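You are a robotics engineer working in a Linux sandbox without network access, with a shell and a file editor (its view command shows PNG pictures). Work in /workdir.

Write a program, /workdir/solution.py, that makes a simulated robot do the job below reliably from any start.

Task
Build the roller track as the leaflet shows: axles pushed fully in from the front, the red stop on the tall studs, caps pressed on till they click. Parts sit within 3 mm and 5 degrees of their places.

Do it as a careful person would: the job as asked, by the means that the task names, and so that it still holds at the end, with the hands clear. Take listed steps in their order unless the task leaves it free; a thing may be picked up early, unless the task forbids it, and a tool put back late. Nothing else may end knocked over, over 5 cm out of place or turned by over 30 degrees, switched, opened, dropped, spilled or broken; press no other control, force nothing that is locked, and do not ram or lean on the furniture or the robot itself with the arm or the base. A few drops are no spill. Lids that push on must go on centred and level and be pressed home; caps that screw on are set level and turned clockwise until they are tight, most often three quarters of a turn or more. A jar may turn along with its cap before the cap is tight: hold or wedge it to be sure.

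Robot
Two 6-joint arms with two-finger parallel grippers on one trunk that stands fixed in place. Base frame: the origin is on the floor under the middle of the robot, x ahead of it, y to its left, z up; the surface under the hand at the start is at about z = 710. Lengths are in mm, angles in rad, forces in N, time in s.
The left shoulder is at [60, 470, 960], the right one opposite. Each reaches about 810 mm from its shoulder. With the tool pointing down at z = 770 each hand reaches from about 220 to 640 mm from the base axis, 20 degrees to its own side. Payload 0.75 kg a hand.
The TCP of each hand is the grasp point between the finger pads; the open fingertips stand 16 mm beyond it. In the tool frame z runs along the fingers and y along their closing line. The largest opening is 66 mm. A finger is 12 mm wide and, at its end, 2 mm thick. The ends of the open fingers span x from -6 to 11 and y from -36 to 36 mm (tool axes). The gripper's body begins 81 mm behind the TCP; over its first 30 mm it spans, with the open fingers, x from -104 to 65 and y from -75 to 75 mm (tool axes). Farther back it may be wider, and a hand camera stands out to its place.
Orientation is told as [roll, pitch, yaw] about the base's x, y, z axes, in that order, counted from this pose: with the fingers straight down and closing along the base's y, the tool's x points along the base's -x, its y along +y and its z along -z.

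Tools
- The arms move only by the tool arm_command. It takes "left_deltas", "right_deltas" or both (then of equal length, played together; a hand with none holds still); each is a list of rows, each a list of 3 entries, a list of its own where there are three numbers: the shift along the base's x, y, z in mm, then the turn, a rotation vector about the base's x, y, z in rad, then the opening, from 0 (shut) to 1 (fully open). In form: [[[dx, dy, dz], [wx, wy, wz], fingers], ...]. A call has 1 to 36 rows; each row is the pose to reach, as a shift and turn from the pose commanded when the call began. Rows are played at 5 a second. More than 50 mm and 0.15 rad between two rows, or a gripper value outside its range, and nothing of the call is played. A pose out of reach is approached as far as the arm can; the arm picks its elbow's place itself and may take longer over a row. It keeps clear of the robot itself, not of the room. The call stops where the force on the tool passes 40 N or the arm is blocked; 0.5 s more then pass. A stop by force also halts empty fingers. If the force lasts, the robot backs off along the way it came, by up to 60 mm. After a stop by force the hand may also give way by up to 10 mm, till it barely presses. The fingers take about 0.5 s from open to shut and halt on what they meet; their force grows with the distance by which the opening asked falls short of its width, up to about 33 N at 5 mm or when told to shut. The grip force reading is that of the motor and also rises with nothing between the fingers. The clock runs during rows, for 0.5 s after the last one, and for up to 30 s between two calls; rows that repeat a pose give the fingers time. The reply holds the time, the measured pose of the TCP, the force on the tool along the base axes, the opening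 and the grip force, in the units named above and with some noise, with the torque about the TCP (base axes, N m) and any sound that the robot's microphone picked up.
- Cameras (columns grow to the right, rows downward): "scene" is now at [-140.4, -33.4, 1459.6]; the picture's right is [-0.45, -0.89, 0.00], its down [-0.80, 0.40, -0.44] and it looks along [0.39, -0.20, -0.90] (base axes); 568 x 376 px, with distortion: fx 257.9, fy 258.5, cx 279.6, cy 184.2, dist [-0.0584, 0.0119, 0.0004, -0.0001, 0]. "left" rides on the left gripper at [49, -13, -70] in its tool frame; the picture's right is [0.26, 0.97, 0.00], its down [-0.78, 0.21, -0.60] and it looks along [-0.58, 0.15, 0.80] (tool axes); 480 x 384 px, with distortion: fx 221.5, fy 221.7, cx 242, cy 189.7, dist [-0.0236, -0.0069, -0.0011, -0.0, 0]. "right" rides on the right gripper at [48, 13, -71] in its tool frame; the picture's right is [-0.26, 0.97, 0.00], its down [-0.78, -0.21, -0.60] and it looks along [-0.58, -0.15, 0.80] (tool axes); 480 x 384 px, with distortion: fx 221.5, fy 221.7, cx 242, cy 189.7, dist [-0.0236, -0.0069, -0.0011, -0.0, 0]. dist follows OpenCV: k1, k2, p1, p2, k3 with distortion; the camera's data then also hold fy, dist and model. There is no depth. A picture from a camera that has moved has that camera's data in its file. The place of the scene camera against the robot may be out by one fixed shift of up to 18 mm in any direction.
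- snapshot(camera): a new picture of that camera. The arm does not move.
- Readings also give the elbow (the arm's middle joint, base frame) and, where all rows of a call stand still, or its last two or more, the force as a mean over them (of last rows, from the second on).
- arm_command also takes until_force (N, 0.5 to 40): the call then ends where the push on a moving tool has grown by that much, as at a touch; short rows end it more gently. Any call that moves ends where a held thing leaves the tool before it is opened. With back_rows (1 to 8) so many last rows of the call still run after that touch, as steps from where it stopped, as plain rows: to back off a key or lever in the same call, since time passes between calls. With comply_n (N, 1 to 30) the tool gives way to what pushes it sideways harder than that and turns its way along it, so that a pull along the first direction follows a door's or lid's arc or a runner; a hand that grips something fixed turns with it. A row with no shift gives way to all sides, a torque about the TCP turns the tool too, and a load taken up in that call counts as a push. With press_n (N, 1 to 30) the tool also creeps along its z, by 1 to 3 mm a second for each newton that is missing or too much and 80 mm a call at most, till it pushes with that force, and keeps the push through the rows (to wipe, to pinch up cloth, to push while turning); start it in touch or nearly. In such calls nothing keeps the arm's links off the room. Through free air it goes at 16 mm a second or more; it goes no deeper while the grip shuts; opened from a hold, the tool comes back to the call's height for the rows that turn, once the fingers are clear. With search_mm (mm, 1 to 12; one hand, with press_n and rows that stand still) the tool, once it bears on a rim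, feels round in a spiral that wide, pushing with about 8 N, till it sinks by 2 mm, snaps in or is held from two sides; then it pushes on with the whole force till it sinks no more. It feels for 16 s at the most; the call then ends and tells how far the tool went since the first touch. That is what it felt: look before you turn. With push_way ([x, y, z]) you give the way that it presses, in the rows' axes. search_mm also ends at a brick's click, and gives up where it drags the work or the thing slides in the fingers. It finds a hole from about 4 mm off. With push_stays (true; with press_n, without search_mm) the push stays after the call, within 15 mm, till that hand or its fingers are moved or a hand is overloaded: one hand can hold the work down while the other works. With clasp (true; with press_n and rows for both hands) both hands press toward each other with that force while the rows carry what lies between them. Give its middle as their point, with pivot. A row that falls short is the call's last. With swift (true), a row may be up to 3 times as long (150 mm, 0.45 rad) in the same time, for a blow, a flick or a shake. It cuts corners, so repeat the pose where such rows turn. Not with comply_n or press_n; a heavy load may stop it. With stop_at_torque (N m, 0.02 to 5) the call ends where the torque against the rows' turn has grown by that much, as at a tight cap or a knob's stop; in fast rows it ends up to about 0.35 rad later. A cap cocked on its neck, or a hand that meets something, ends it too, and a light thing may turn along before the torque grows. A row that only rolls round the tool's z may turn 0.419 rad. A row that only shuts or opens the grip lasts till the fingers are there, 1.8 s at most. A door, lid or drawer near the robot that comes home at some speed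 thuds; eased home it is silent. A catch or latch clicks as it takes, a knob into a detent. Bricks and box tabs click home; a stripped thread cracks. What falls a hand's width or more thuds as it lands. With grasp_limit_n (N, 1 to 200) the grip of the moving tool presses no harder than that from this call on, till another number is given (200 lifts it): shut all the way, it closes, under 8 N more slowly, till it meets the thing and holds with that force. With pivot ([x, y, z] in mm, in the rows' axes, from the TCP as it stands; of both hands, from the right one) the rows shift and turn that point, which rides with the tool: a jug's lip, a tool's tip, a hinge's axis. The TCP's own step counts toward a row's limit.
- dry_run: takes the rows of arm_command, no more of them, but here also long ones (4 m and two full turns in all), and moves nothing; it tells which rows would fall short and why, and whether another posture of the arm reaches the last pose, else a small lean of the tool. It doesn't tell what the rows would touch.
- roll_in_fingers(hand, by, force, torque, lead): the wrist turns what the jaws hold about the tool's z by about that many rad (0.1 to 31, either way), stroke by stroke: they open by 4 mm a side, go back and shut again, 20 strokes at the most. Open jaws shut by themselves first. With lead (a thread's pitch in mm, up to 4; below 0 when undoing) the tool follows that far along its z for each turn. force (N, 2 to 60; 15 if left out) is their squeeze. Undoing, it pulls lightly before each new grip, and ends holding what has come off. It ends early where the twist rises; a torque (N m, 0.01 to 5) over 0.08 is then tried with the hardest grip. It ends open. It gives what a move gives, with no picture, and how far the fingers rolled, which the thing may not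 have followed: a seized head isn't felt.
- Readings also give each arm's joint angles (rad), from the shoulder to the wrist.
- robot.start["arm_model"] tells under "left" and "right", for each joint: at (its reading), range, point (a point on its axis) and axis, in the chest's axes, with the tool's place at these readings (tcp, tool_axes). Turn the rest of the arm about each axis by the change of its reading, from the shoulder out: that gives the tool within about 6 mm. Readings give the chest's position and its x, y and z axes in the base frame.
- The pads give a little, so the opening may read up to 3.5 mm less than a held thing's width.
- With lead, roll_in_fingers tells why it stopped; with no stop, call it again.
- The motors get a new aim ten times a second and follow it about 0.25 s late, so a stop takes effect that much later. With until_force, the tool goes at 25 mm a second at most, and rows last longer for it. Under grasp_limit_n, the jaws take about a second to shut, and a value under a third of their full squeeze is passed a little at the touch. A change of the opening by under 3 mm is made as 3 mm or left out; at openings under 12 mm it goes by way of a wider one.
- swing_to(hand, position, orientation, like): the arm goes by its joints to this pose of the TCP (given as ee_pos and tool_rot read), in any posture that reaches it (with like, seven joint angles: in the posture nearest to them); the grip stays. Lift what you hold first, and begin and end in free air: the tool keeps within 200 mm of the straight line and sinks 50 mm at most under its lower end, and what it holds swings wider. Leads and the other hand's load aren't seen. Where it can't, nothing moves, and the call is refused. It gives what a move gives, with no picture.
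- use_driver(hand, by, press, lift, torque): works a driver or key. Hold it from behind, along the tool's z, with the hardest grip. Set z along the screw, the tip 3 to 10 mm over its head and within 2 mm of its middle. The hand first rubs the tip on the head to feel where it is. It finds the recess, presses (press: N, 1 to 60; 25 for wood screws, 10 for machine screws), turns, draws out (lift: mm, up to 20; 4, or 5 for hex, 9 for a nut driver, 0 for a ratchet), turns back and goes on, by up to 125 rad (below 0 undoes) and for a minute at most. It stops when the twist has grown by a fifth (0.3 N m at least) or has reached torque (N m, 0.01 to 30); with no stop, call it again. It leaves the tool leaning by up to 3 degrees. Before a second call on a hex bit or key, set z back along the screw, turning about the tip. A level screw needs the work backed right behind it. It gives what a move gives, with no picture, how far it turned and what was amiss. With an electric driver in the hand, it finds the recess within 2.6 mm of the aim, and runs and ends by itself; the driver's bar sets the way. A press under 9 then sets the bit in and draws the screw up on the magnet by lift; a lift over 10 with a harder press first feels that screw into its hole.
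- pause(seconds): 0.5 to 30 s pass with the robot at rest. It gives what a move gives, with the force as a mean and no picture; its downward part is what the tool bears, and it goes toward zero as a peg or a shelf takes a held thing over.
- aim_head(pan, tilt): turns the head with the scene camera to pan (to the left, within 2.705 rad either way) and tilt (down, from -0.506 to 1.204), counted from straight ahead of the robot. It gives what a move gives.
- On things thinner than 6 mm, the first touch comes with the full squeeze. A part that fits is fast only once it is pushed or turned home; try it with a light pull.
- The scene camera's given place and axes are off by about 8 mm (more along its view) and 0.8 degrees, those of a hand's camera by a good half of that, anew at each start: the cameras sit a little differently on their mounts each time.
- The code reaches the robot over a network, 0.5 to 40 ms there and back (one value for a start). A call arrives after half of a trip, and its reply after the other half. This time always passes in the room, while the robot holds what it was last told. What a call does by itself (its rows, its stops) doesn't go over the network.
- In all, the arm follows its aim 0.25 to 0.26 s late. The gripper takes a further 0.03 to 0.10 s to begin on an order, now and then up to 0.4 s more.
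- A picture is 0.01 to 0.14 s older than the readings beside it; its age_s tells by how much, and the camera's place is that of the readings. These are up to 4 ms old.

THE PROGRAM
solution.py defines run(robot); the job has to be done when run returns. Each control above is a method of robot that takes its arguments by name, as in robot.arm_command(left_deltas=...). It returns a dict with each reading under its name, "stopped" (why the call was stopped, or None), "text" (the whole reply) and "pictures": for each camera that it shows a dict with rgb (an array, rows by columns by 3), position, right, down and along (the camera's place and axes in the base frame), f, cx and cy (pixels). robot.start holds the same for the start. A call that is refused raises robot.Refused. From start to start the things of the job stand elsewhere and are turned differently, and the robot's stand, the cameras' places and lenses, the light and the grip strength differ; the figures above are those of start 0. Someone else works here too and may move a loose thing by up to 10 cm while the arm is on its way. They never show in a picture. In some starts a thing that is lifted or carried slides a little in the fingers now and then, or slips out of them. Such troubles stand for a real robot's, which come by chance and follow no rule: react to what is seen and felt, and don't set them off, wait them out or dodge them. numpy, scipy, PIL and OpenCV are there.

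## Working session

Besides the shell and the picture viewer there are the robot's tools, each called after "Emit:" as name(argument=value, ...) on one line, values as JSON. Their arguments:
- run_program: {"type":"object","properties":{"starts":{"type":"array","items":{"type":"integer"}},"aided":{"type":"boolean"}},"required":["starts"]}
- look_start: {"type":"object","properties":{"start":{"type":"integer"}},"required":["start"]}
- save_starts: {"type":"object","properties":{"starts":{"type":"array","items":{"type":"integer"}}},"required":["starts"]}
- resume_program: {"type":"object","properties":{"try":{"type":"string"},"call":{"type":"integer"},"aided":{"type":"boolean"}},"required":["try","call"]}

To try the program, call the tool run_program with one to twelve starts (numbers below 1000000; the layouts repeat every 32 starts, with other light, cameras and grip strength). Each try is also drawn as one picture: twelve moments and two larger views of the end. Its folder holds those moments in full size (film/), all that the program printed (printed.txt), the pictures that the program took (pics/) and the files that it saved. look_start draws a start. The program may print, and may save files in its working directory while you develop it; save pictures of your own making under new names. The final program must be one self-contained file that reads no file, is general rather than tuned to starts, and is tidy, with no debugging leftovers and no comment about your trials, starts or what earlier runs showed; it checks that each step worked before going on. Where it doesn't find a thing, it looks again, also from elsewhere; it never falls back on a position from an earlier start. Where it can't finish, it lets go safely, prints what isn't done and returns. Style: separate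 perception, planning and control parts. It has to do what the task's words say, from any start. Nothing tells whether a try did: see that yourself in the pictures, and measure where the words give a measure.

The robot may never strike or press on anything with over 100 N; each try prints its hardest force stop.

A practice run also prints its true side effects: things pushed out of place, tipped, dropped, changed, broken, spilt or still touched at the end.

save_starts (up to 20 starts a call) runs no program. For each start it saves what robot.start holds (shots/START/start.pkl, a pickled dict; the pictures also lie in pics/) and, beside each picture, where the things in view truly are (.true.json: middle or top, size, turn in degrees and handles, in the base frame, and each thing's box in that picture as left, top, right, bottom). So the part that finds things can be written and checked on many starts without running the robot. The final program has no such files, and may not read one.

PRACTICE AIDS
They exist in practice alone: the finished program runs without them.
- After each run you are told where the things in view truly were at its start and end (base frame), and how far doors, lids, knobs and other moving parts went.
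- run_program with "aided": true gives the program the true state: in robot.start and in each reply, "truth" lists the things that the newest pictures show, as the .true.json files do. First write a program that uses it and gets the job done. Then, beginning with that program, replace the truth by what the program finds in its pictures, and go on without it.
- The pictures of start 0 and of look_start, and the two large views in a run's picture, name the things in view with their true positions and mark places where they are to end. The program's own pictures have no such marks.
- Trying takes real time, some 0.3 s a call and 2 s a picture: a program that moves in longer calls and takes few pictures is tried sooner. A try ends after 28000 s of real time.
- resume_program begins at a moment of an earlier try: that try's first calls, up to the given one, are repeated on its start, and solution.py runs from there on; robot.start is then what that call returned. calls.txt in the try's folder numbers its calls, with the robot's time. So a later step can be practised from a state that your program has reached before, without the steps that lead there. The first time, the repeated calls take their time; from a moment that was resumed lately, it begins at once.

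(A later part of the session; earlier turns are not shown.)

```bash
cd /workdir; sed -n 1,74p src/b_solids.py; python3 - <<'EOF'
import cv2,glob,numpy as np
ims=[]
for r,n in (('020_start14',36),('020_start14',72),('020_start21',67),('024_start38',865),('030_start115',957),('024_start78',414)):
    fs=[f for f in sorted(glob.glob('runs/%s/fit/*.jpg'%r)) if int(f[-8:-4])>=n]
    if not fs: print(r,'none');continue
    im=cv2.imread(fs[0])[:576,:720];ims.append(cv2.resize(im,(450,360),interpolation=cv2.INTER_AREA));print(r,fs[0][-8:])
while len(ims)<6: ims.append(0*ims[0])
cv2.imwrite('tmp/m.png',np.vstack([np.hstack(ims[:3]),np.hstack(ims[3:])]))
EOF
```

```text
from a_math import *


class Solid:
    """A convex piece of one colour, with points sampled along its edges."""

    def __init__(self, corners, colour, traced=True):
        self.corners = np.array(corners, float)
        self.colour, self.traced = colour, traced
        hull = ConvexHull(self.corners)
        planes, face = np.unique(hull.equations.round(4) + 0.0, axis=0, return_inverse=True)
        self.normals, self.offsets = planes[:, :3], planes[:, 3]
        self.low, self.high = self.corners.min(0), self.corners.max(0)
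        self.centre = (self.low + self.high) / 2
        self.radius = np.linalg.norm(self.corners - self.centre, axis=1).max()
        points, tangents, faces = [], [], []
        for i, j, k in ((i, j, k) for i, near in enumerate(hull.neighbors) for k, j in enumerate(near) if j > i):
            if self.normals[face[i]] @ self.normals[face[j]] > 0.9999:
                continue
            a, b = self.corners[np.delete(hull.simplices[i], k)]
            n = int(norm(b - a) / 1.5) + 1
            points += [a + (b - a) * (s + 0.5) / n for s in range(n)]
            tangents += [unit(b - a)] * n
            faces += [(face[i], face[j])] * n
        self.points, self.tangents, self.faces = np.array(points), np.array(tangents), np.array(faces)
        first, second = self.normals[self.faces[:, 0]], self.normals[self.faces[:, 1]]
        self.outward = first + second
        self.sharp = (first * second).sum(1) < 0.3

    def outline(self, eye):
        """Indices of the edge points seen from the eye, and which of them are creases."""
        facing = (self.normals @ eye + self.offsets > 0)[self.faces]
        crease = facing.all(1) & self.sharp
        seen = np.flatnonzero((facing[:, 0] != facing[:, 1]) | crease)
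        return seen, crease[seen]

    def hit(self, eye, rays):
        """Indices of the unit rays that come near the solid, and the distance to it along each (infinite: a miss)."""
        to_centre = self.centre - eye
        tangent = to_centre @ to_centre - self.radius ** 2
        near = np.flatnonzero(rays @ to_centre > (tangent ** 0.5 if tangent > 0 else -np.inf))
        if not len(near):
            return near, near
        slope = self.normals @ rays[near].T
        t = -(self.normals @ eye + self.offsets)[:, None] / np.where(np.abs(slope) < 1e-9, 1e-9, slope)
        enter, leave = np.where(slope < 0, t, -np.inf).max(0), np.where(slope >= 0, t, np.inf).min(0)
        return near, np.where((enter < leave) & (enter > 0), enter, np.inf)

    def clearance(self, points):
        """How far each point lies outside the solid, at the least; negative inside."""
        beyond = np.linalg.norm(points - np.clip(points, self.low, self.high), axis=1)
        return np.maximum((points @ self.normals.T + self.offsets).max(1), np.where(beyond > 0, beyond, -np.inf))

    def skin(self, spacing):
        """Points spread over the surface."""
        points = [self.corners]
        for a, b, c in self.corners[ConvexHull(self.corners).simplices]:
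            n = int(max(norm(b - a), norm(c - a), norm(c - b)) * 3 / spacing) + 1
            u, v = np.mgrid[0:n + 1, 0:n + 1].reshape(2, -1, 1) / n
            points.append((a + u * (b - a) + v * (c - a))[(u + v)[:, 0] <= 1])
        points = np.vstack(points)
        outermost = points[np.argsort(-np.linalg.norm(points - self.corners.mean(0), axis=1))]
        return outermost[np.unique(outermost // spacing, axis=0, return_index=True)[1]]

    def shell(self, outward, spacing=None):
        """Points about so far outside the surface; some dozens unless their spacing is given."""
        scale = np.maximum(1 + 2 * outward / (self.high - self.low), 0.3)
        return self.centre + (self.skin(spacing or self.radius / 8 + 4) - self.centre) * scale


def box(xs, ys, zs, colour, traced=False):
    return Solid([(x, y, z) for x in xs for y in ys for z in zs], colour, traced)


020_start14 0038.jpg
020_start14 0074.jpg
020_start21 0069.jpg
024_start38 0867.jpg
030_start115 0957.jpg
024_start78 0414.jpg
```

View /workdir/tmp/m.png

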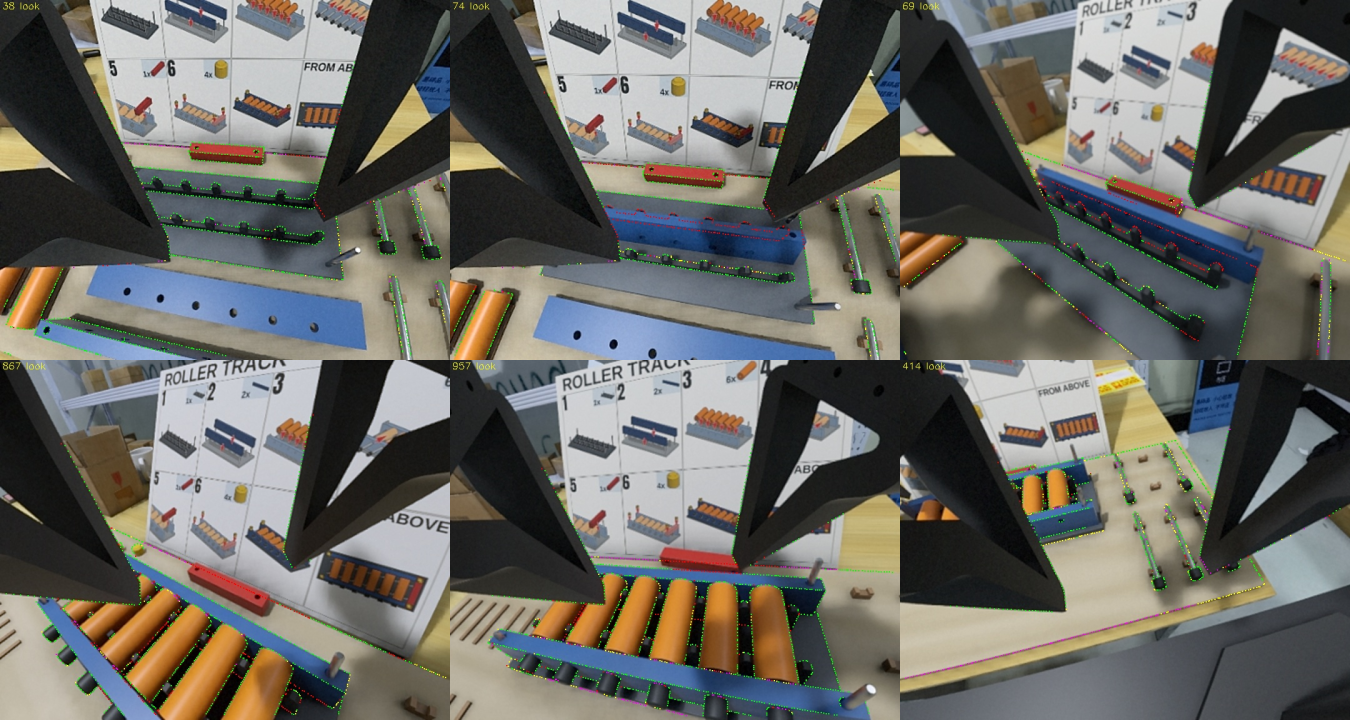

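```bash
cd /workdir && wc -l src/*.py && cat dev/stub.py && cat tmp/ed.py
```

```text
    64 src/a_math.py
   108 src/b_solids.py
    89 src/c_model.py
   360 src/d_vision.py
    77 src/e_chain.py
    72 src/f_hand.py
   352 src/g_scene.py
   117 src/h_space.py
   286 src/i_plan.py
   123 src/j_arm.py
   229 src/k_robot.py
   313 src/l_job.py
  2190 total
import sys;sys.path[:0]=['/workdir/src','/workdir/dev']
from harness import *
from l_job import *
def run(robot): main(robot, lambda r: steps(r, Job))
def sub(f,a,b,n=1):
    f='/workdir/src/'+f.removesuffix('.py')+'.py' if '/' not in f else f
    s=open(f).read();assert a in s,(f,a);open(f,'w').write(s.replace(a,b,n))
def between(f,a,b,new):
    f='/workdir/src/'+f.removesuffix('.py')+'.py' if '/' not in f else f
    s=open(f).read();i=s.index(a);j=s.index(b,i) if b else len(s);open(f,'w').write(s[:i]+new+s[j:])
```

```bash
cd /workdir && cat src/l_job.py
```

```text
from k_robot import *

ATTEMPTS = 8


class Job(Worker):
    """Builds the track in the leaflet's order."""

    def __init__(self, robot):
        super().__init__(robot)
        self.clicks_before = {}

    @property
    def clicks(self):
        return sum(arm.clicks for arm in self.arms)

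    @property
    def carrier(self):
        return next((arm for arm in self.arms if self.scene.load(arm.hand)), None)

    def misfit(self, part, goal, way):
        offsets = part.keys - apply(goal, part.kind.keys)
        print("keys", offsets.ravel())  # dev
        return lag_and_aside(offsets, way)

    def approach(self, arm, seat):
        """Brings the held part before a seat, under the other hand's eye; gives the pose that it is to end in."""
        part = self.scene.load(arm.hand)
        for count in range(4):
            grip = inv(part.local)
            cost, goal = seat.best(Space(self.scene, arm.hand), part.kind, grip, start=arm.hand.q)
            print("approach", round(cost, 1))  # dev
            if goal is None:
                return None
            before = shifted(goal, -seat.stroke * seat.way)
            if part.kind is AXLE and seat.mouths and count == 0:
                part.firm = False
                self.examine(arm, before)
                continue
            self.make_room(arm, [goal @ grip, before @ grip])
            self.travel(arm, arm.hand.posture(before @ grip))
            self.watch(arm, goal)
            self.look_at_load(arm, self.scene.hands, (8, 5, 3, 2), 1.5)
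            if np.abs(apply(grip @ part.local, part.kind.keys) - part.kind.keys).max() < 5:
                break
        return goal

    def carry(self, arm, target, way, inside):
        """Moves the held part to a pose, in free air or inside a seat, and looks; gives its misfit."""
        part = self.scene.load(arm.hand)
        arm.move(target @ inv(part.local), 8 if inside else 6, not inside)
        self.look_at_load(arm, self.scene.hands)
        return self.misfit(part, target, way)

    def enter(self, arm, seat, goal, mouth, blocks):
        """Lines the held part up with a mouth and feels it in, more widely after each block; tells if it went in."""
        part, way, inside = self.scene.load(arm.hand), seat.way, mouth is not seat.mouths[0]
        if not inside:
            goal = shifted(goal, np.cross(way, self.scene.random.normal(0, 0.4 * min(blocks, 3), 3)))
            for before in (7, 3, 3, 3, 3):
                lag, aside = self.carry(arm, shifted(goal, -(mouth.before + before) * way), way, False)
                if before < 4 and aside < 1.6 and abs(lag) < 2:
                    break
        else:
            self.advance(arm, seat, goal, mouth.before + 3)
        target = shifted(goal, -(mouth.before - 6.5) * way)
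        arm.feel(target @ inv(part.local), way, mouth, 1.7 + 0.5 * min(blocks, 3))
        self.look_at_load(arm, self.scene.hands, sliding=1)
        return self.misfit(part, target, way)[0] < 2.8

    def advance(self, arm, seat, goal, end):
        """Slides the held part, in growing steps, till so far before the goal or a stall; gives the way that is left."""
        part, way = self.scene.load(arm.hand), seat.way
        left = self.misfit(part, goal, way)[0] - end
        for step in (8, 16, 40, 40, 40):
            if abs(left) < 2:
                break
            wanted = left - np.clip(left, -step, step)
            left = wanted + self.carry(arm, shifted(goal, -(end + wanted) * way), way, True)[0]
            if abs(left - wanted) > 4.5 or wanted == 0 and step > 8 and left < 3:
                break
        return left

    def thread(self, arm, seat, goal):
        """Takes the held part from before a seat through its mouths and to the goal."""
        part, ends = self.scene.load(arm.hand), [mouth.before + 3 for mouth in seat.mouths[1:]] + [0]
        for mouth, end in zip(seat.mouths, ends):
            for blocks in range(2 if part.firm and mouth is seat.mouths[0] else 4):
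                if self.enter(arm, seat, goal, mouth, blocks + self.scene.setbacks // 2):
                    if self.advance(arm, seat, goal, end) < (5 if end else seat.glide):
                        break
                print("BLOCKED", part.kind.name, mouth.before, blocks, arm.force)  # dev
                self.scene.jolt(0.5)
            else:
                raise Trouble(f"the {part.kind.name} would not go in")
        if not seat.mouths and self.advance(arm, seat, goal, 0) > seat.glide:
            raise Trouble(f"the {part.kind.name} would not go down")

    def withdraw(self, arm, seat, goal):
        """Takes the held part back out of a seat; if it is stuck there, lets go of it."""
        try:
            self.look_at_load(arm, self.scene.hands, (8, 5, 3, 2), 1.5)
            stuck = self.advance(arm, seat, goal, seat.stroke) < -16
        except Trouble:
            stuck = seat.lag(self.scene.load(arm.hand)) < seat.stroke - 16 if self.carrier else False
        if stuck:
            self.release(arm)

    def insert(self, arm, seat, goal):
        """Sets the held part into the seat before it, and lets go."""
        try:
            self.thread(arm, seat, goal)
        except Trouble:
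            if self.carrier:
                self.withdraw(arm, seat, goal)
            raise
        self.release(arm, max((self.scene.load(arm.hand).world - goal)[2, 3], 0) * -seat.way[2])

    def put_down(self, arm, wanted=None):
        """Sets the held part down: on the wanted spot, else on the handiest one, else where it came from."""
        part, space = self.scene.load(arm.hand), Space(self.scene, arm.hand)
        handiest = sorted(spots(self.scene, part.kind), key=lambda spot: spot.best(space, part.kind, inv(part.local))[0])
        for spot in filter(None, [wanted, *handiest, Seat(part.origin)]):
            if (goal := self.approach(arm, spot)) is not None:
                self.insert(arm, spot, goal)
                return
        raise Trouble(f"there is no place to put the {part.kind.name} down")

    def fetch(self, kind, seat):
        """Gets a part into a hand that can take it to the seat; one that is in the seat's way comes first."""
        for _ in range(4):
            parts = self.scene.loose(kind)
            if not parts:
                raise Trouble(f"one {kind.name} can't be found")
            nearest = min(parts, key=lambda part: (seat.lag(part), norm((part.world - seat.pose)[:3, 3])))
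            lag = seat.lag(nearest)
            in_the_way = lag < np.inf or norm((nearest.world - seat.pose)[:3, 3]) < 45
            parts = [nearest] if in_the_way else parts
            if (plan := plan_fetch(self.scene, parts, seat) or plan_rescue(self.scene, parts)) is None:
                break
            part, transfer, spot = plan
            print("fetch", round(transfer.cost, 1), transfer.hand.side, part.world[:3, 3], spot and spot.pose[:3, 3])  # dev
            arm = self.pick(part, transfer, 25 * Z if lag == np.inf else (lag - seat.stroke) * seat.way)
            if spot is None:
                return arm
            self.put_down(arm, spot)
        raise Trouble(f"no {kind.name} can be brought to its place")

    def seated(self, kind, seat):
        """The part that sits in this seat, if there is one."""
        for part in self.scene.parts:
            if part.kind is kind and part.parent is None and seat.lag(part) < seat.slack:
                part.built = True
                return part
        return None

    def place(self, kind, seat):
        """Puts a part into a seat, unless one is there; gives that part."""
        if self.carrier is None:
            self.search(kind)
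            if part := self.seated(kind, seat):
                return part
        arm = self.carrier or self.fetch(kind, seat)
        part, goal = self.scene.load(arm.hand), self.approach(arm, seat)
        if goal is None:
            self.put_down(arm)
            raise Trouble(f"the {kind.name} needs another grip")
        self.insert(arm, seat, goal)
        print("placed", kind.name, "%d/%.2f" % self.scene.fit.support([part]), np.round(self.misfit(part, goal, seat.way), 1))  # dev
        if self.scene.missed(part) or seat.lag(part) > seat.slack:
            self.verify(part)
        if not self.seated(kind, seat):
            raise Trouble(f"the {kind.name} did not stay in its place")
        return part

    def poise(self, part, seat, point):
        """Sets shut fingertips before a point of a part; gives the arm, and the tool's pose once the part is home."""
        lag, way = max(seat.lag(part) + seat.short, 0), seat.way
        hand, tool = plan_press(self.scene, part, seat.home, point, way, lag + 14)
        if hand is None:
            raise Trouble(f"no hand can press on the {part.kind.name}")
        arm, start = self.arm_of(hand), shifted(tool, -way * (lag + 14))
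        arm.grip(0)
        self.make_room(arm, [tool, start])
        self.travel(arm, hand.posture(start))
        self.scene.look(self.scene.hands, (8, 5, 3, 2))
        for _ in range(3):
            arm.move(shifted(tool, -way * (lag + 5)), 6)
            self.scene.look(self.scene.hands)
            if norm(np.cross((hand.local - tool)[:3, 3], way)) < 2:
                break
        return arm, tool

    def bring_forward(self):
        """Moves the caps that the rails would shut in to the front of the board, as far as that can be done."""
        if self.carrier:
            self.put_down(self.carrier)
        self.search(CAP)
        rails = [(RAIL.solids[0], rail_seat(x).home, 0) for x in (-STUD_X, STUD_X)]
        for cap in self.scene.loose(CAP):
            if not can_be_taken(self.scene, cap, rails) and (plan := plan_rescue(self.scene, [cap])):
                _, transfer, spot = plan
                print("forward", cap.world[:3, 3], round(transfer.cost, 1), transfer.hand.side, spot.pose[:3, 3])  # dev
                self.put_down(self.pick(cap, transfer, 25 * Z), spot)

    def rail(self, x):
        self.place(RAIL, rail_seat(x))

    def roller(self, y):
        self.place(ROLLER, roller_seat(self.scene, y))

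    def axle(self, y):
        seat = axle_seat(self.scene, y)
        part = self.place(AXLE, seat)
        arm, tool = self.poise(part, seat, np.array([-63.5, 0, -5]))
        for beyond in (-1, 1.5):
            arm.move(shifted(tool, beyond * X), 4, False)
            print("pushed", gap(arm.hand.local, tool)[:3], arm.force)  # dev
        if (tool - arm.hand.local)[0, 3] > 4:
            arm.bear(tool, X, 15)
        lag = (tool - arm.hand.local)[0, 3]
        arm.move(shifted(arm.hand.local, -15 * X), 8, False)
        self.back_off(arm)
        part.local, part.cov = shifted(seat.home, -max(lag - 3, 0) * X), spread((2, 0.5, 0.5), 0.3)
        self.scene.look(self.scene.hands)
        print("home", "%d/%.2f" % self.scene.fit.support([part]), gap(part.world, seat.home)[:3])  # dev
        if not self.scene.seen(part) or seat.lag(part) + seat.short > 2:
            self.verify(part)
        if not self.seated(AXLE, seat) or seat.lag(part) + seat.short > 2:
            if seat.lag(part) > 3:
                part.built = False
                self.fetch(AXLE, seat)
            raise Trouble("the axle would not go all the way in")

    def stop(self):
        self.place(STOP, stop_seat())

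    def cap(self, x, y):
        seat, before = cap_seat(x, y), self.clicks_before.setdefault((x, y), self.clicks)
        part = self.place(CAP, seat)
        if self.clicks == before:
            arm, tool = self.poise(part, seat, 8.5 * Z)
            arm.move(shifted(tool, Z), 4, False)
            arm.bear(tool, -Z, 35)
            arm.move(shifted(arm.hand.local, 22 * Z), 8, False)
            part.local, part.cov = seat.home, spread(1, 1)
        if self.clicks == before:
            self.verify(part)
            raise Trouble("the cap did not click")

    def inspect(self):
        """Looks the track over from the front, and pushes home any axle that stands out."""
        for part in self.scene.built(AXLE):
            part.cov = part.cov + spread((1.5, 0.2, 0.2), 0.1)
        for y in SLOTS[1::3]:
            self.view((-55, y, AXLE_HEIGHT), (170, 210, 260))
        for y in SLOTS:
            seat = axle_seat(self.scene, y)
            print("final", np.round(min(seat.lag(part) for part in self.scene.built(AXLE)) + seat.short, 1))  # dev
            if min(seat.lag(part) for part in self.scene.built(AXLE)) + seat.short > 2:
                self.axle(y)

    def retire(self):
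        """Lets go of whatever is held, and takes both arms to their rests."""
        if self.carrier:
            (self.put_down if self.scene.setbacks < 3 else self.let_down)(self.carrier)
        for arm in self.arms:
            self.back_off(arm)
        for arm in self.arms:
            self.travel(arm, self.rest_posture(arm))

    def persist(self, step, *arguments):
        """Does a step; after a trouble, gets the hands clear and takes it up again. Gives the last trouble, if it fails."""
        for self.scene.setbacks in range(ATTEMPTS):
            try:
                for arm in self.arms if self.scene.setbacks else ():
                    self.back_off(arm)
                step(*arguments)
                return None
            except (Trouble, self.robot.Refused, np.linalg.LinAlgError) as trouble:
                print("TROUBLE", self.scene.setbacks, trouble)  # dev
                reason = str(trouble)
        return reason

    def stages(self):
        """Each stage as (its name, the kind of part that it adds, its step, the arguments of each of its turns)."""
        return [("finding the parts", None, self.survey, [()]),
                ("bringing the caps within reach", None, self.bring_forward, [()]),
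                ("the rails", RAIL, self.rail, [(STUD_X,), (-STUD_X,)]),
                ("the rollers", ROLLER, self.roller, [(y,) for y in SLOTS]),
                ("the axles", AXLE, self.axle, [(y,) for y in SLOTS]),
                ("the stop", STOP, self.stop, [()]),
                ("the caps", CAP, self.cap, [(x, y) for y in (-STUD_Y, STUD_Y) for x in (STUD_X, -STUD_X)]),
                ("the last check", None, self.inspect, [()])]

    def build(self):
        """Goes through the stages for as long as each part gets to its seat; gives what isn't done."""
        undone, stages = [], self.stages()
        for number, (name, kind, step, turns) in enumerate(stages):
            for count, arguments in enumerate(turns):
                if reason := self.persist(step, *arguments):
                    undone.append(f"{name} ({reason})")
                    if number == 0 or kind and len(self.scene.built(kind)) <= count:
                        return undone + [stage[0] for stage in stages[number + 1:]]
        return undone


def run(robot):
    job = Job(robot)
    undone = job.build()
    if reason := job.persist(job.retire):
        undone.append(f"clearing the hands ({reason})")
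    print("Not done: " + "; ".join(undone) if undone else "The roller track is built.")
```

```bash
cd /workdir && cat src/k_robot.py src/j_arm.py
```

```text
from j_arm import *


class Worker:
    """Both arms and the cameras together: going places, looking, taking hold and letting go."""

    def __init__(self, robot):
        self.robot, self.scene = robot, Scene(robot)
        self.arms = [Arm(robot, self.scene, hand) for hand in self.scene.hands]

    def arm_of(self, hand):
        return self.arms[self.scene.hands.index(hand)]

    def other(self, arm):
        return self.arms[1 - self.arms.index(arm)]

    def skin(self, arm):
        part = self.scene.load(arm.hand)
        held = [] if part is None else [apply(part.local, part.kind.skin)]
        return np.vstack([hand_skin(arm.hand.opening)] + held)

    def space(self, arm):
        return Space(self.scene, arm.hand, arm_entries(self.other(arm).hand))

    def rest_posture(self, arm):
        return arm.hand.chain.solve(pose((330, 340 if arm is self.arms[0] else -420, 1010), np.diag([-1.0, 1, -1])))

    def try_travel(self, arm, goal):
        """Goes to a posture by a clear way, if there is one."""
        space, skin = self.space(arm), self.skin(arm)
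        corners = space.route(goal, skin) if space.clearance(goal, skin, 1) > 0 else None
        if corners is None:
            return False
        postures = []
        for a, b in zip([arm.hand.q] + corners, corners):
            if np.abs(a - b).max() > 1e-6:
                line = space.between(a, b, 25, 0.085)
                share = np.arange(1, len(line) + 1) / len(line)
                postures += [a + (b - a) * s for s in share * share * (3 - 2 * share)]
        if postures:
            arm.follow(postures)
        if not arm.synced:
            arm.swing(arm.aim)
        return True

    def travel(self, arm, goal):
        """Goes to a posture, sending the other arm to its rest if that is in the way."""
        if goal is not None and not self.try_travel(arm, goal):
            self.try_travel(self.other(arm), self.rest_posture(self.other(arm)))
            goal = goal if self.try_travel(arm, goal) else None
        if goal is None:
            raise Trouble("no clear way was found")

    def make_room(self, arm, tools):
        """Sends the other arm to its rest if it is in the way of the hand at any of these poses."""
        other, skin = self.other(arm), self.skin(arm)
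        obstacles = Obstacles(arm_entries(other.hand))
        if any(obstacles.clearance(apply(tool, skin), 5) < 5 for tool in tools):
            self.try_travel(other, self.rest_posture(other))

    def open_hand(self, arm):
        if arm.opening < WIDEST:
            arm.grip(WIDEST)

    def back_off(self, arm):
        """Draws an empty hand back from whatever it is close to, and opens it."""
        if self.scene.load(arm.hand) is None:
            for _ in range(3):
                if self.space(arm).clearance(arm.hand.q, hand_skin(WIDEST), 8) < 8:
                    arm.move(shifted(arm.hand.local @ pose(-18 * Z), 6 * Z), 10, False)
            self.open_hand(arm)

    def survey(self):
        """Finds the kit and its parts, and how each arm and camera really stands."""
        scene = self.scene
        shots = [[Picture(hand.lens, hand.camera)] for hand in scene.hands]
        for arm, pictures in zip(self.arms, shots):
            arm.swing(self.rest_posture(arm))
            pictures.append(scene.shoot(arm.hand))
        for pan in (None, -0.4, 0, -0.8, 0.4):
            if pan is not None:
                self.robot.aim_head(pan=pan, tilt=1.0)
            if scene.overview():
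                break
        else:
            raise Trouble("the kit was not found")
        for arm, pictures, side in zip(self.arms, shots, (1, -1)):
            hand, known = arm.hand, False
            for target, distance in (((-50, 90), 330), ((-40, 230), 260), ((-60, 60), 250)):
                space = self.space(arm)
                options = views(space, np.array([target[0], target[1] * side, 0]), (distance, distance + 60), (50, 65))
                if not any(space.clearance(q, self.skin(arm), 50) >= 50 and self.try_travel(arm, q) for _, q in options):
                    continue
                if known:
                    scene.look([hand], (10, 6, 4, 3, 2))
                else:
                    scene.pictures = [scene.shoot(hand)]
                    pictures += scene.pictures
                    known = scene.mount_camera(hand, pictures) and scene.register(hand, pictures[-1], 0.65)
                if known:
                    scene.audit()
                    scene.take_stock((ROLLER, RAIL, STOP, CAP), scene.pictures)
                    scene.check_saddles(scene.pictures)
            if not known:
                raise Trouble(f"the {hand.side} camera did not find the kit")
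            self.travel(arm, self.rest_posture(arm))
        for kind in KINDS:
            self.search(kind)

    def view(self, target, distances, elevations=(50, 70)):
        """Looks at a place from above, with whichever empty hand does that best; tells whether one could."""
        options = [(cost, arm, q) for arm in self.arms if self.scene.load(arm.hand) is None
                   for cost, q in views(self.space(arm), np.asarray(target, float), distances, elevations)]
        for _, arm, q in sorted(options, key=lambda option: option[0])[:60]:
            if Space(self.scene, arm.hand).clearance(q, hand_skin(WIDEST), 45) >= 45:
                self.open_hand(arm)
                self.make_room(arm, [arm.hand.place(q)])
                if self.try_travel(arm, q):
                    self.scene.look([arm.hand], (10, 6, 4, 3, 2))
                    self.scene.audit()
                    return True
        return False

    def search(self, kind):
        """Looks over the board from one place after another, till no part of this kind is missing."""
        scene = self.scene
        last = scene.last_seen.get(kind.name, np.eye(4))[:3, 3] * (1, 1, 0)
        places = sorted(product((-150, 40), (-280, -100, 100, 280), (0,)), key=lambda place: norm(place - last))
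        for place, distance in [(last, 290)] + [(place, 240) for place in places]:
            if scene.missing(kind) and self.view(place, (distance, distance + 50, distance + 100)):
                scene.take_stock((kind,), scene.pictures)

    def verify(self, part):
        """Takes a close look at a part, and forgets it if it isn't to be found there."""
        part.cov, part.built = part.cov + spread(2, 2), False
        if self.view(part.world[:3, 3], (170, 210, 260, 320)) and part in self.scene.parts and self.scene.missed(part):
            if not self.scene.relocate(part, spread(6, 8)):
                self.scene.lose(part)

    def follow_up(self, part, planned):
        """Makes sure that a part to be picked still lies about where it was when the pick was planned."""
        print("target", part.kind.name, "%d/%.2f" % self.scene.fit.support([part]), gap(part.world, planned)[:3])  # dev
        if not self.scene.seen(part) and not self.scene.relocate(part, spread((8, 8, 1), (1, 1, 8))):
            self.scene.lose(part)
            raise Trouble(f"the {part.kind.name} is no longer where it was")
        if np.abs(part.keys - apply(planned, part.kind.keys)).max() > 9:
            raise Trouble(f"the {part.kind.name} has moved")

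    def pick(self, part, transfer, way_out):
        arm, kind, planned = self.arm_of(transfer.hand), part.kind, part.world
        relative = inv(planned) @ transfer.picked

        def tool(back):
            return part.world @ relative @ transfer.grip @ pose(-back * Z)

        self.open_hand(arm)
        self.make_room(arm, [tool(0), tool(30)])
        self.travel(arm, arm.hand.posture(tool(55)))
        part.cov = part.cov + spread((1.5, 1.5, 0.2), (0.2, 0.2, 1))
        self.scene.look([arm.hand], (8, 5, 3, 2))
        self.follow_up(part, planned)
        arm.move(tool(28))
        self.scene.look([arm.hand])
        self.follow_up(part, planned)
        arm.opening = kind.width + REACH_PLAY
        for back, speed in ((6, 10), (0, 6)):
            arm.move(tool(back), speed)
            self.scene.look([arm.hand])
            print("close", "%d/%.2f" % self.scene.fit.support([part]), gap(arm.hand.local, tool(back))[:3])  # dev
        arm.grip(0)
        if abs(arm.hand.opening - kind.width + 1) > 4:
            arm.grip(kind.width + REACH_PLAY)
            raise Trouble(f"the fingers missed the {kind.name}")
        part.attach(arm.hand, part.world @ relative)
        arm.move(shifted(arm.hand.local, way_out), 10, False)
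        self.look_at_load(arm, [arm.hand], (8, 5, 3, 2), 1.5)
        return arm

    def look_at_load(self, arm, hands, windows=(5, 3, 2), sliding=0.5):
        """Looks, and seeks the held part anew if it isn't where the fingers had it."""
        part = self.scene.load(arm.hand)
        self.scene.look(hands, windows, sliding)
        if self.scene.missed(part) and not part.firm:
            self.scene.relocate(part, part.sliding(6))

    def watch(self, arm, goal, elevations=ANY_HEIGHT):
        """Brings the other hand's camera to where it sees the held part best on its way to the goal."""
        part, watcher, hand = self.scene.load(arm.hand), self.other(arm), arm.hand
        entries, now = arm_entries(hand), hand.q
        hand.set(arm.line(goal @ inv(part.local), [1])[0], hand.opening)
        entries += arm_entries(hand)
        hand.set(now, hand.opening)
        self.open_hand(watcher)
        options = plan_view(self.scene, Space(self.scene, watcher.hand, entries), part, [hand], elevations)
        return any(self.try_travel(watcher, q) for q in options)

    def examine(self, arm, t):
        """Shows the held part, near a pose, to the other hand's camera from two ways, to learn how it is held."""
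        part = self.scene.load(arm.hand)
        q = plan_showing(Space(self.scene, arm.hand), self.other(arm).hand, part, t)
        if q is not None:
            self.make_room(arm, [arm.hand.place(q)])
            self.travel(arm, q)
        part.cov = part.sliding(2) + part.about_pads(spread(0.3, 1.5))
        for elevations in (FROM_THE_SIDE, FROM_ABOVE):
            if self.watch(arm, part.world, elevations):
                self.look_at_load(arm, self.scene.hands, (8, 5, 3, 2), 0.2)
                print("examined", "%d/%.2f" % self.scene.fit.support([part], self.scene.pictures[1 - self.arms.index(arm)]), self.other(arm).hand.camera.world[:3, 3] - part.keys[0], apply(part.local, part.kind.keys[0]))  # dev
        part.firm = self.scene.seen(part)

    def let_down(self, arm):
        """Lowers the held part onto whatever lies under it, and lets go."""
        space, skin, tool = self.space(arm), self.skin(arm), arm.hand.local
        while (q := space.posture(shifted(tool, -3 * Z))) is not None and space.clearance(q, skin, 2) > 0:
            tool = shifted(tool, -3 * Z)
        arm.move(tool, 8, False)
        self.release(arm)

    def release(self, arm, fall=0):
        """Lets go of the held part, which may then slide down by so much."""
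        part = self.scene.load(arm.hand)
        arm.grip(part.kind.width + RELEASE_PLAY)
        part.detach()
        part.local = shifted(part.local, -fall * Z)
        arm.move(arm.hand.local @ pose(-30 * Z), 10)
        self.open_hand(arm)
        self.scene.look(self.scene.hands)
        if self.scene.missed(part) or fall > 4:
            self.scene.relocate(part, spread((4, 4, 4 + fall / 2), 5))
from i_plan import *


class Arm:
    """Drives one hand. Its joints rest short of their aims, by their sag and friction; the aims make up for that."""

    STIFFNESS = np.array([500, 265, 370, 100, 170, 100])

    def __init__(self, robot, scene, hand):
        self.robot, self.scene, self.hand = robot, scene, hand
        self.aim, self.opening, self.synced = hand.q.copy(), WIDEST, False
        self.way, self.bias = np.ones(6), np.zeros((2, 6))
        self.reply, self.clicks = robot.start, 0

    @property
    def force(self):
        """The force with which the tool presses, in the kit's axes."""
        return -self.hand.stand[:3, :3] @ self.reply[self.hand.side + "_contact_force"]

    def lead(self, q, way):
        """How far the aims lie from the joints when these have just moved the given ways (1 or -1)."""
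        loads = self.hand.chain.loads(q)
        sag = loads * [0, 3.5, 1.8, 8, 8, 0] + [0, 0.5, 0, 0, 0, 0]
        friction = np.array([2.3, 4 + 2.2 * abs(loads[1]), 5, 3.5, 3.5, 3.5])
        return (way * friction - sag) / 1000 + np.where(way > 0, *self.bias)

    def take(self, reply, aim):
        """Notes the reply to a command that was to end at this aim."""
        self.reply, self.aim = reply, aim
        heard = [line for line in reply["text"].splitlines() if line.startswith("heard")]
        self.clicks += any("snap" in line or "click" in line for line in heard)
        if reply["stopped"]:
            self.aim, self.synced = np.array(reply[self.hand.side + "_joint angles"])[JOINTS], False
            self.scene.jolt(2)
        self.scene.read(reply)
        if reply["stopped"]:
            raise Trouble(f"the {self.hand.side} arm was stopped: {reply['stopped']}")

    def swing(self, q):
        """Sets the aim outright, in free air."""
        tool = self.hand.chain.pose(q)
        angles = Rotation.from_matrix(tool[:3, :3] * (-1, 1, -1)).as_euler("xyz")
        self.synced = True
        self.take(self.robot.swing_to(hand=self.hand.side, position=tool[:3, 3].tolist(), orientation=angles.tolist(),
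                                      like=np.insert(q, 2, 0).tolist()), q)

    def play(self, aims):
        """Sends the joints' aims, one for each row unless they lie far apart."""
        fine, aims = [], list(np.clip(aims, *(self.hand.chain.limits + (0.004, -0.004)).T))
        for before, aim in zip([self.aim] + aims, aims):
            step = gap(self.hand.chain.pose(aim), self.hand.chain.pose(before))
            fine += list(np.linspace(before, aim, int(max(norm(step[:3]) / 44, norm(step[3:]) / 0.135)) + 2)[1:])
        for at in range(0, len(fine), 36):
            start, chunk = self.hand.chain.pose(self.aim), fine[at:at + 36]
            steps = [gap(self.hand.chain.pose(aim), start).tolist() for aim in chunk]
            rows = [[step[:3], step[3:], self.opening / WIDEST] for step in steps]
            self.take(self.robot.arm_command(**{self.hand.side + "_deltas": rows}), chunk[-1])

    def follow(self, postures, free=True):
        """Moves through postures, one for each row. In free air, how far they are missed is learnt."""
        aims, before = [], self.hand.q
        for q in postures:
            moving = np.abs(q - before) > 0.0012
            self.way, before = np.where(moving, np.sign(q - before), self.way), np.where(moving, q, before)
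            aims.append(q + self.lead(q, self.way))
        self.play(aims)
        if free and self.synced:
            miss = np.clip(postures[-1] - self.hand.q, -0.01, 0.01)
            self.bias += miss * np.where([self.way > 0, self.way < 0], 0.25, 0.12)

    def line(self, tool, shares):
        """The postures at these shares of the straight way to a pose."""
        step = gap(tool, self.hand.local)
        postures = [self.hand.posture(nudged(self.hand.local, step * share)) for share in shares]
        if any(q is None for q in postures) or np.abs(np.diff([self.hand.q] + postures, axis=0)).max() > 1:
            raise Trouble("a place is out of reach")
        return np.array(postures)

    def move(self, tool, speed=20, free=True):
        """Moves the tool straight to a pose, by so many mm a row at the most."""
        step = gap(tool, self.hand.local)
        count = int(max(norm(step[:3]) / speed, norm(step[3:]) / (0.005 * speed))) + 1
        self.follow(self.line(tool, np.arange(1, count + 1) / count), free)

    def sway(self, way, mouth):
        """Two joint steps that move the points at a mouth by 1 mm across the way. They spare the sticky shoulder."""
        hand, across = self.hand, np.linalg.svd([way])[2][1:].T
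        jacobian = np.kron(np.eye(2), hand.stand[:3, :3]) @ hand.chain.jacobian(hand.q)
        rows = [(np.eye(3) - 0.7 * np.outer(way, way)) @ (jacobian[:3] + np.cross(jacobian[3:].T, lever).T)
                for lever in np.array(mouth.points + mouth.pivots) - hand.local[:3, 3]]
        wanted = np.vstack([across] * len(mouth.points) + [0 * across] * (len(mouth.pivots) + 2))
        return np.linalg.lstsq(np.vstack(rows + [np.diag([25, 3000, 25, 15, 15, 15])]), wanted, rcond=None)[0].T

    def feel(self, tool, way, mouth, radius):
        """Moves the tool slowly to a pose, circling at first, so that what it holds slips off the rim of a mouth."""
        rows = np.arange(1, 37)
        angles, radii = rows * np.pi / 3, radius * np.interp(rows, (0, 2, 30, 33), (0, 1, 1, 0))
        circles = (radii * [np.cos(angles), np.sin(angles)]).T @ self.sway(way, mouth)
        self.follow(self.line(tool, np.interp(rows, (0, 2, 30, 36), (0, 0.15, 0.62, 1))) + circles, False)

    def grip(self, opening):
        self.opening = float(np.clip(opening, 0, WIDEST))
        self.play([self.aim])

    def push(self, tool, force):
        """Aims at a pose and beyond it, so far that the tool would press there with this force."""
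        q = self.line(tool, [1])[0]
        give = self.hand.chain.jacobian(q)[:3].T @ (force @ self.hand.stand[:3, :3]) / 1000 / self.STIFFNESS
        self.way = np.where(give > 0, 1.0, -1.0)
        self.play(list(np.linspace(self.aim, q + give + self.lead(q, np.clip(give / 0.004, -1, 1)), 4)[1:]))

    def bear(self, tool, way, limit):
        """Presses ever harder along the way, and not across it, till a click, the limit, or the pose is well passed."""
        tool = shifted(self.hand.local, way * ((tool - self.hand.local)[:3, 3] @ way))
        asked, clicks = np.zeros(3), self.clicks
        for count in range(16):
            felt = self.force @ way
            beyond = (self.hand.local - tool)[:3, 3] @ way
            print("   bear", asked, self.force, round(beyond, 1), self.clicks - clicks)  # dev
            if self.clicks > clicks or beyond > 4 or count and felt >= limit:
                break
            asked += way * np.clip(limit - felt, 2, 6) - (0.4 if count else 0) * (self.force - felt * way)
            self.push(tool, asked)
```

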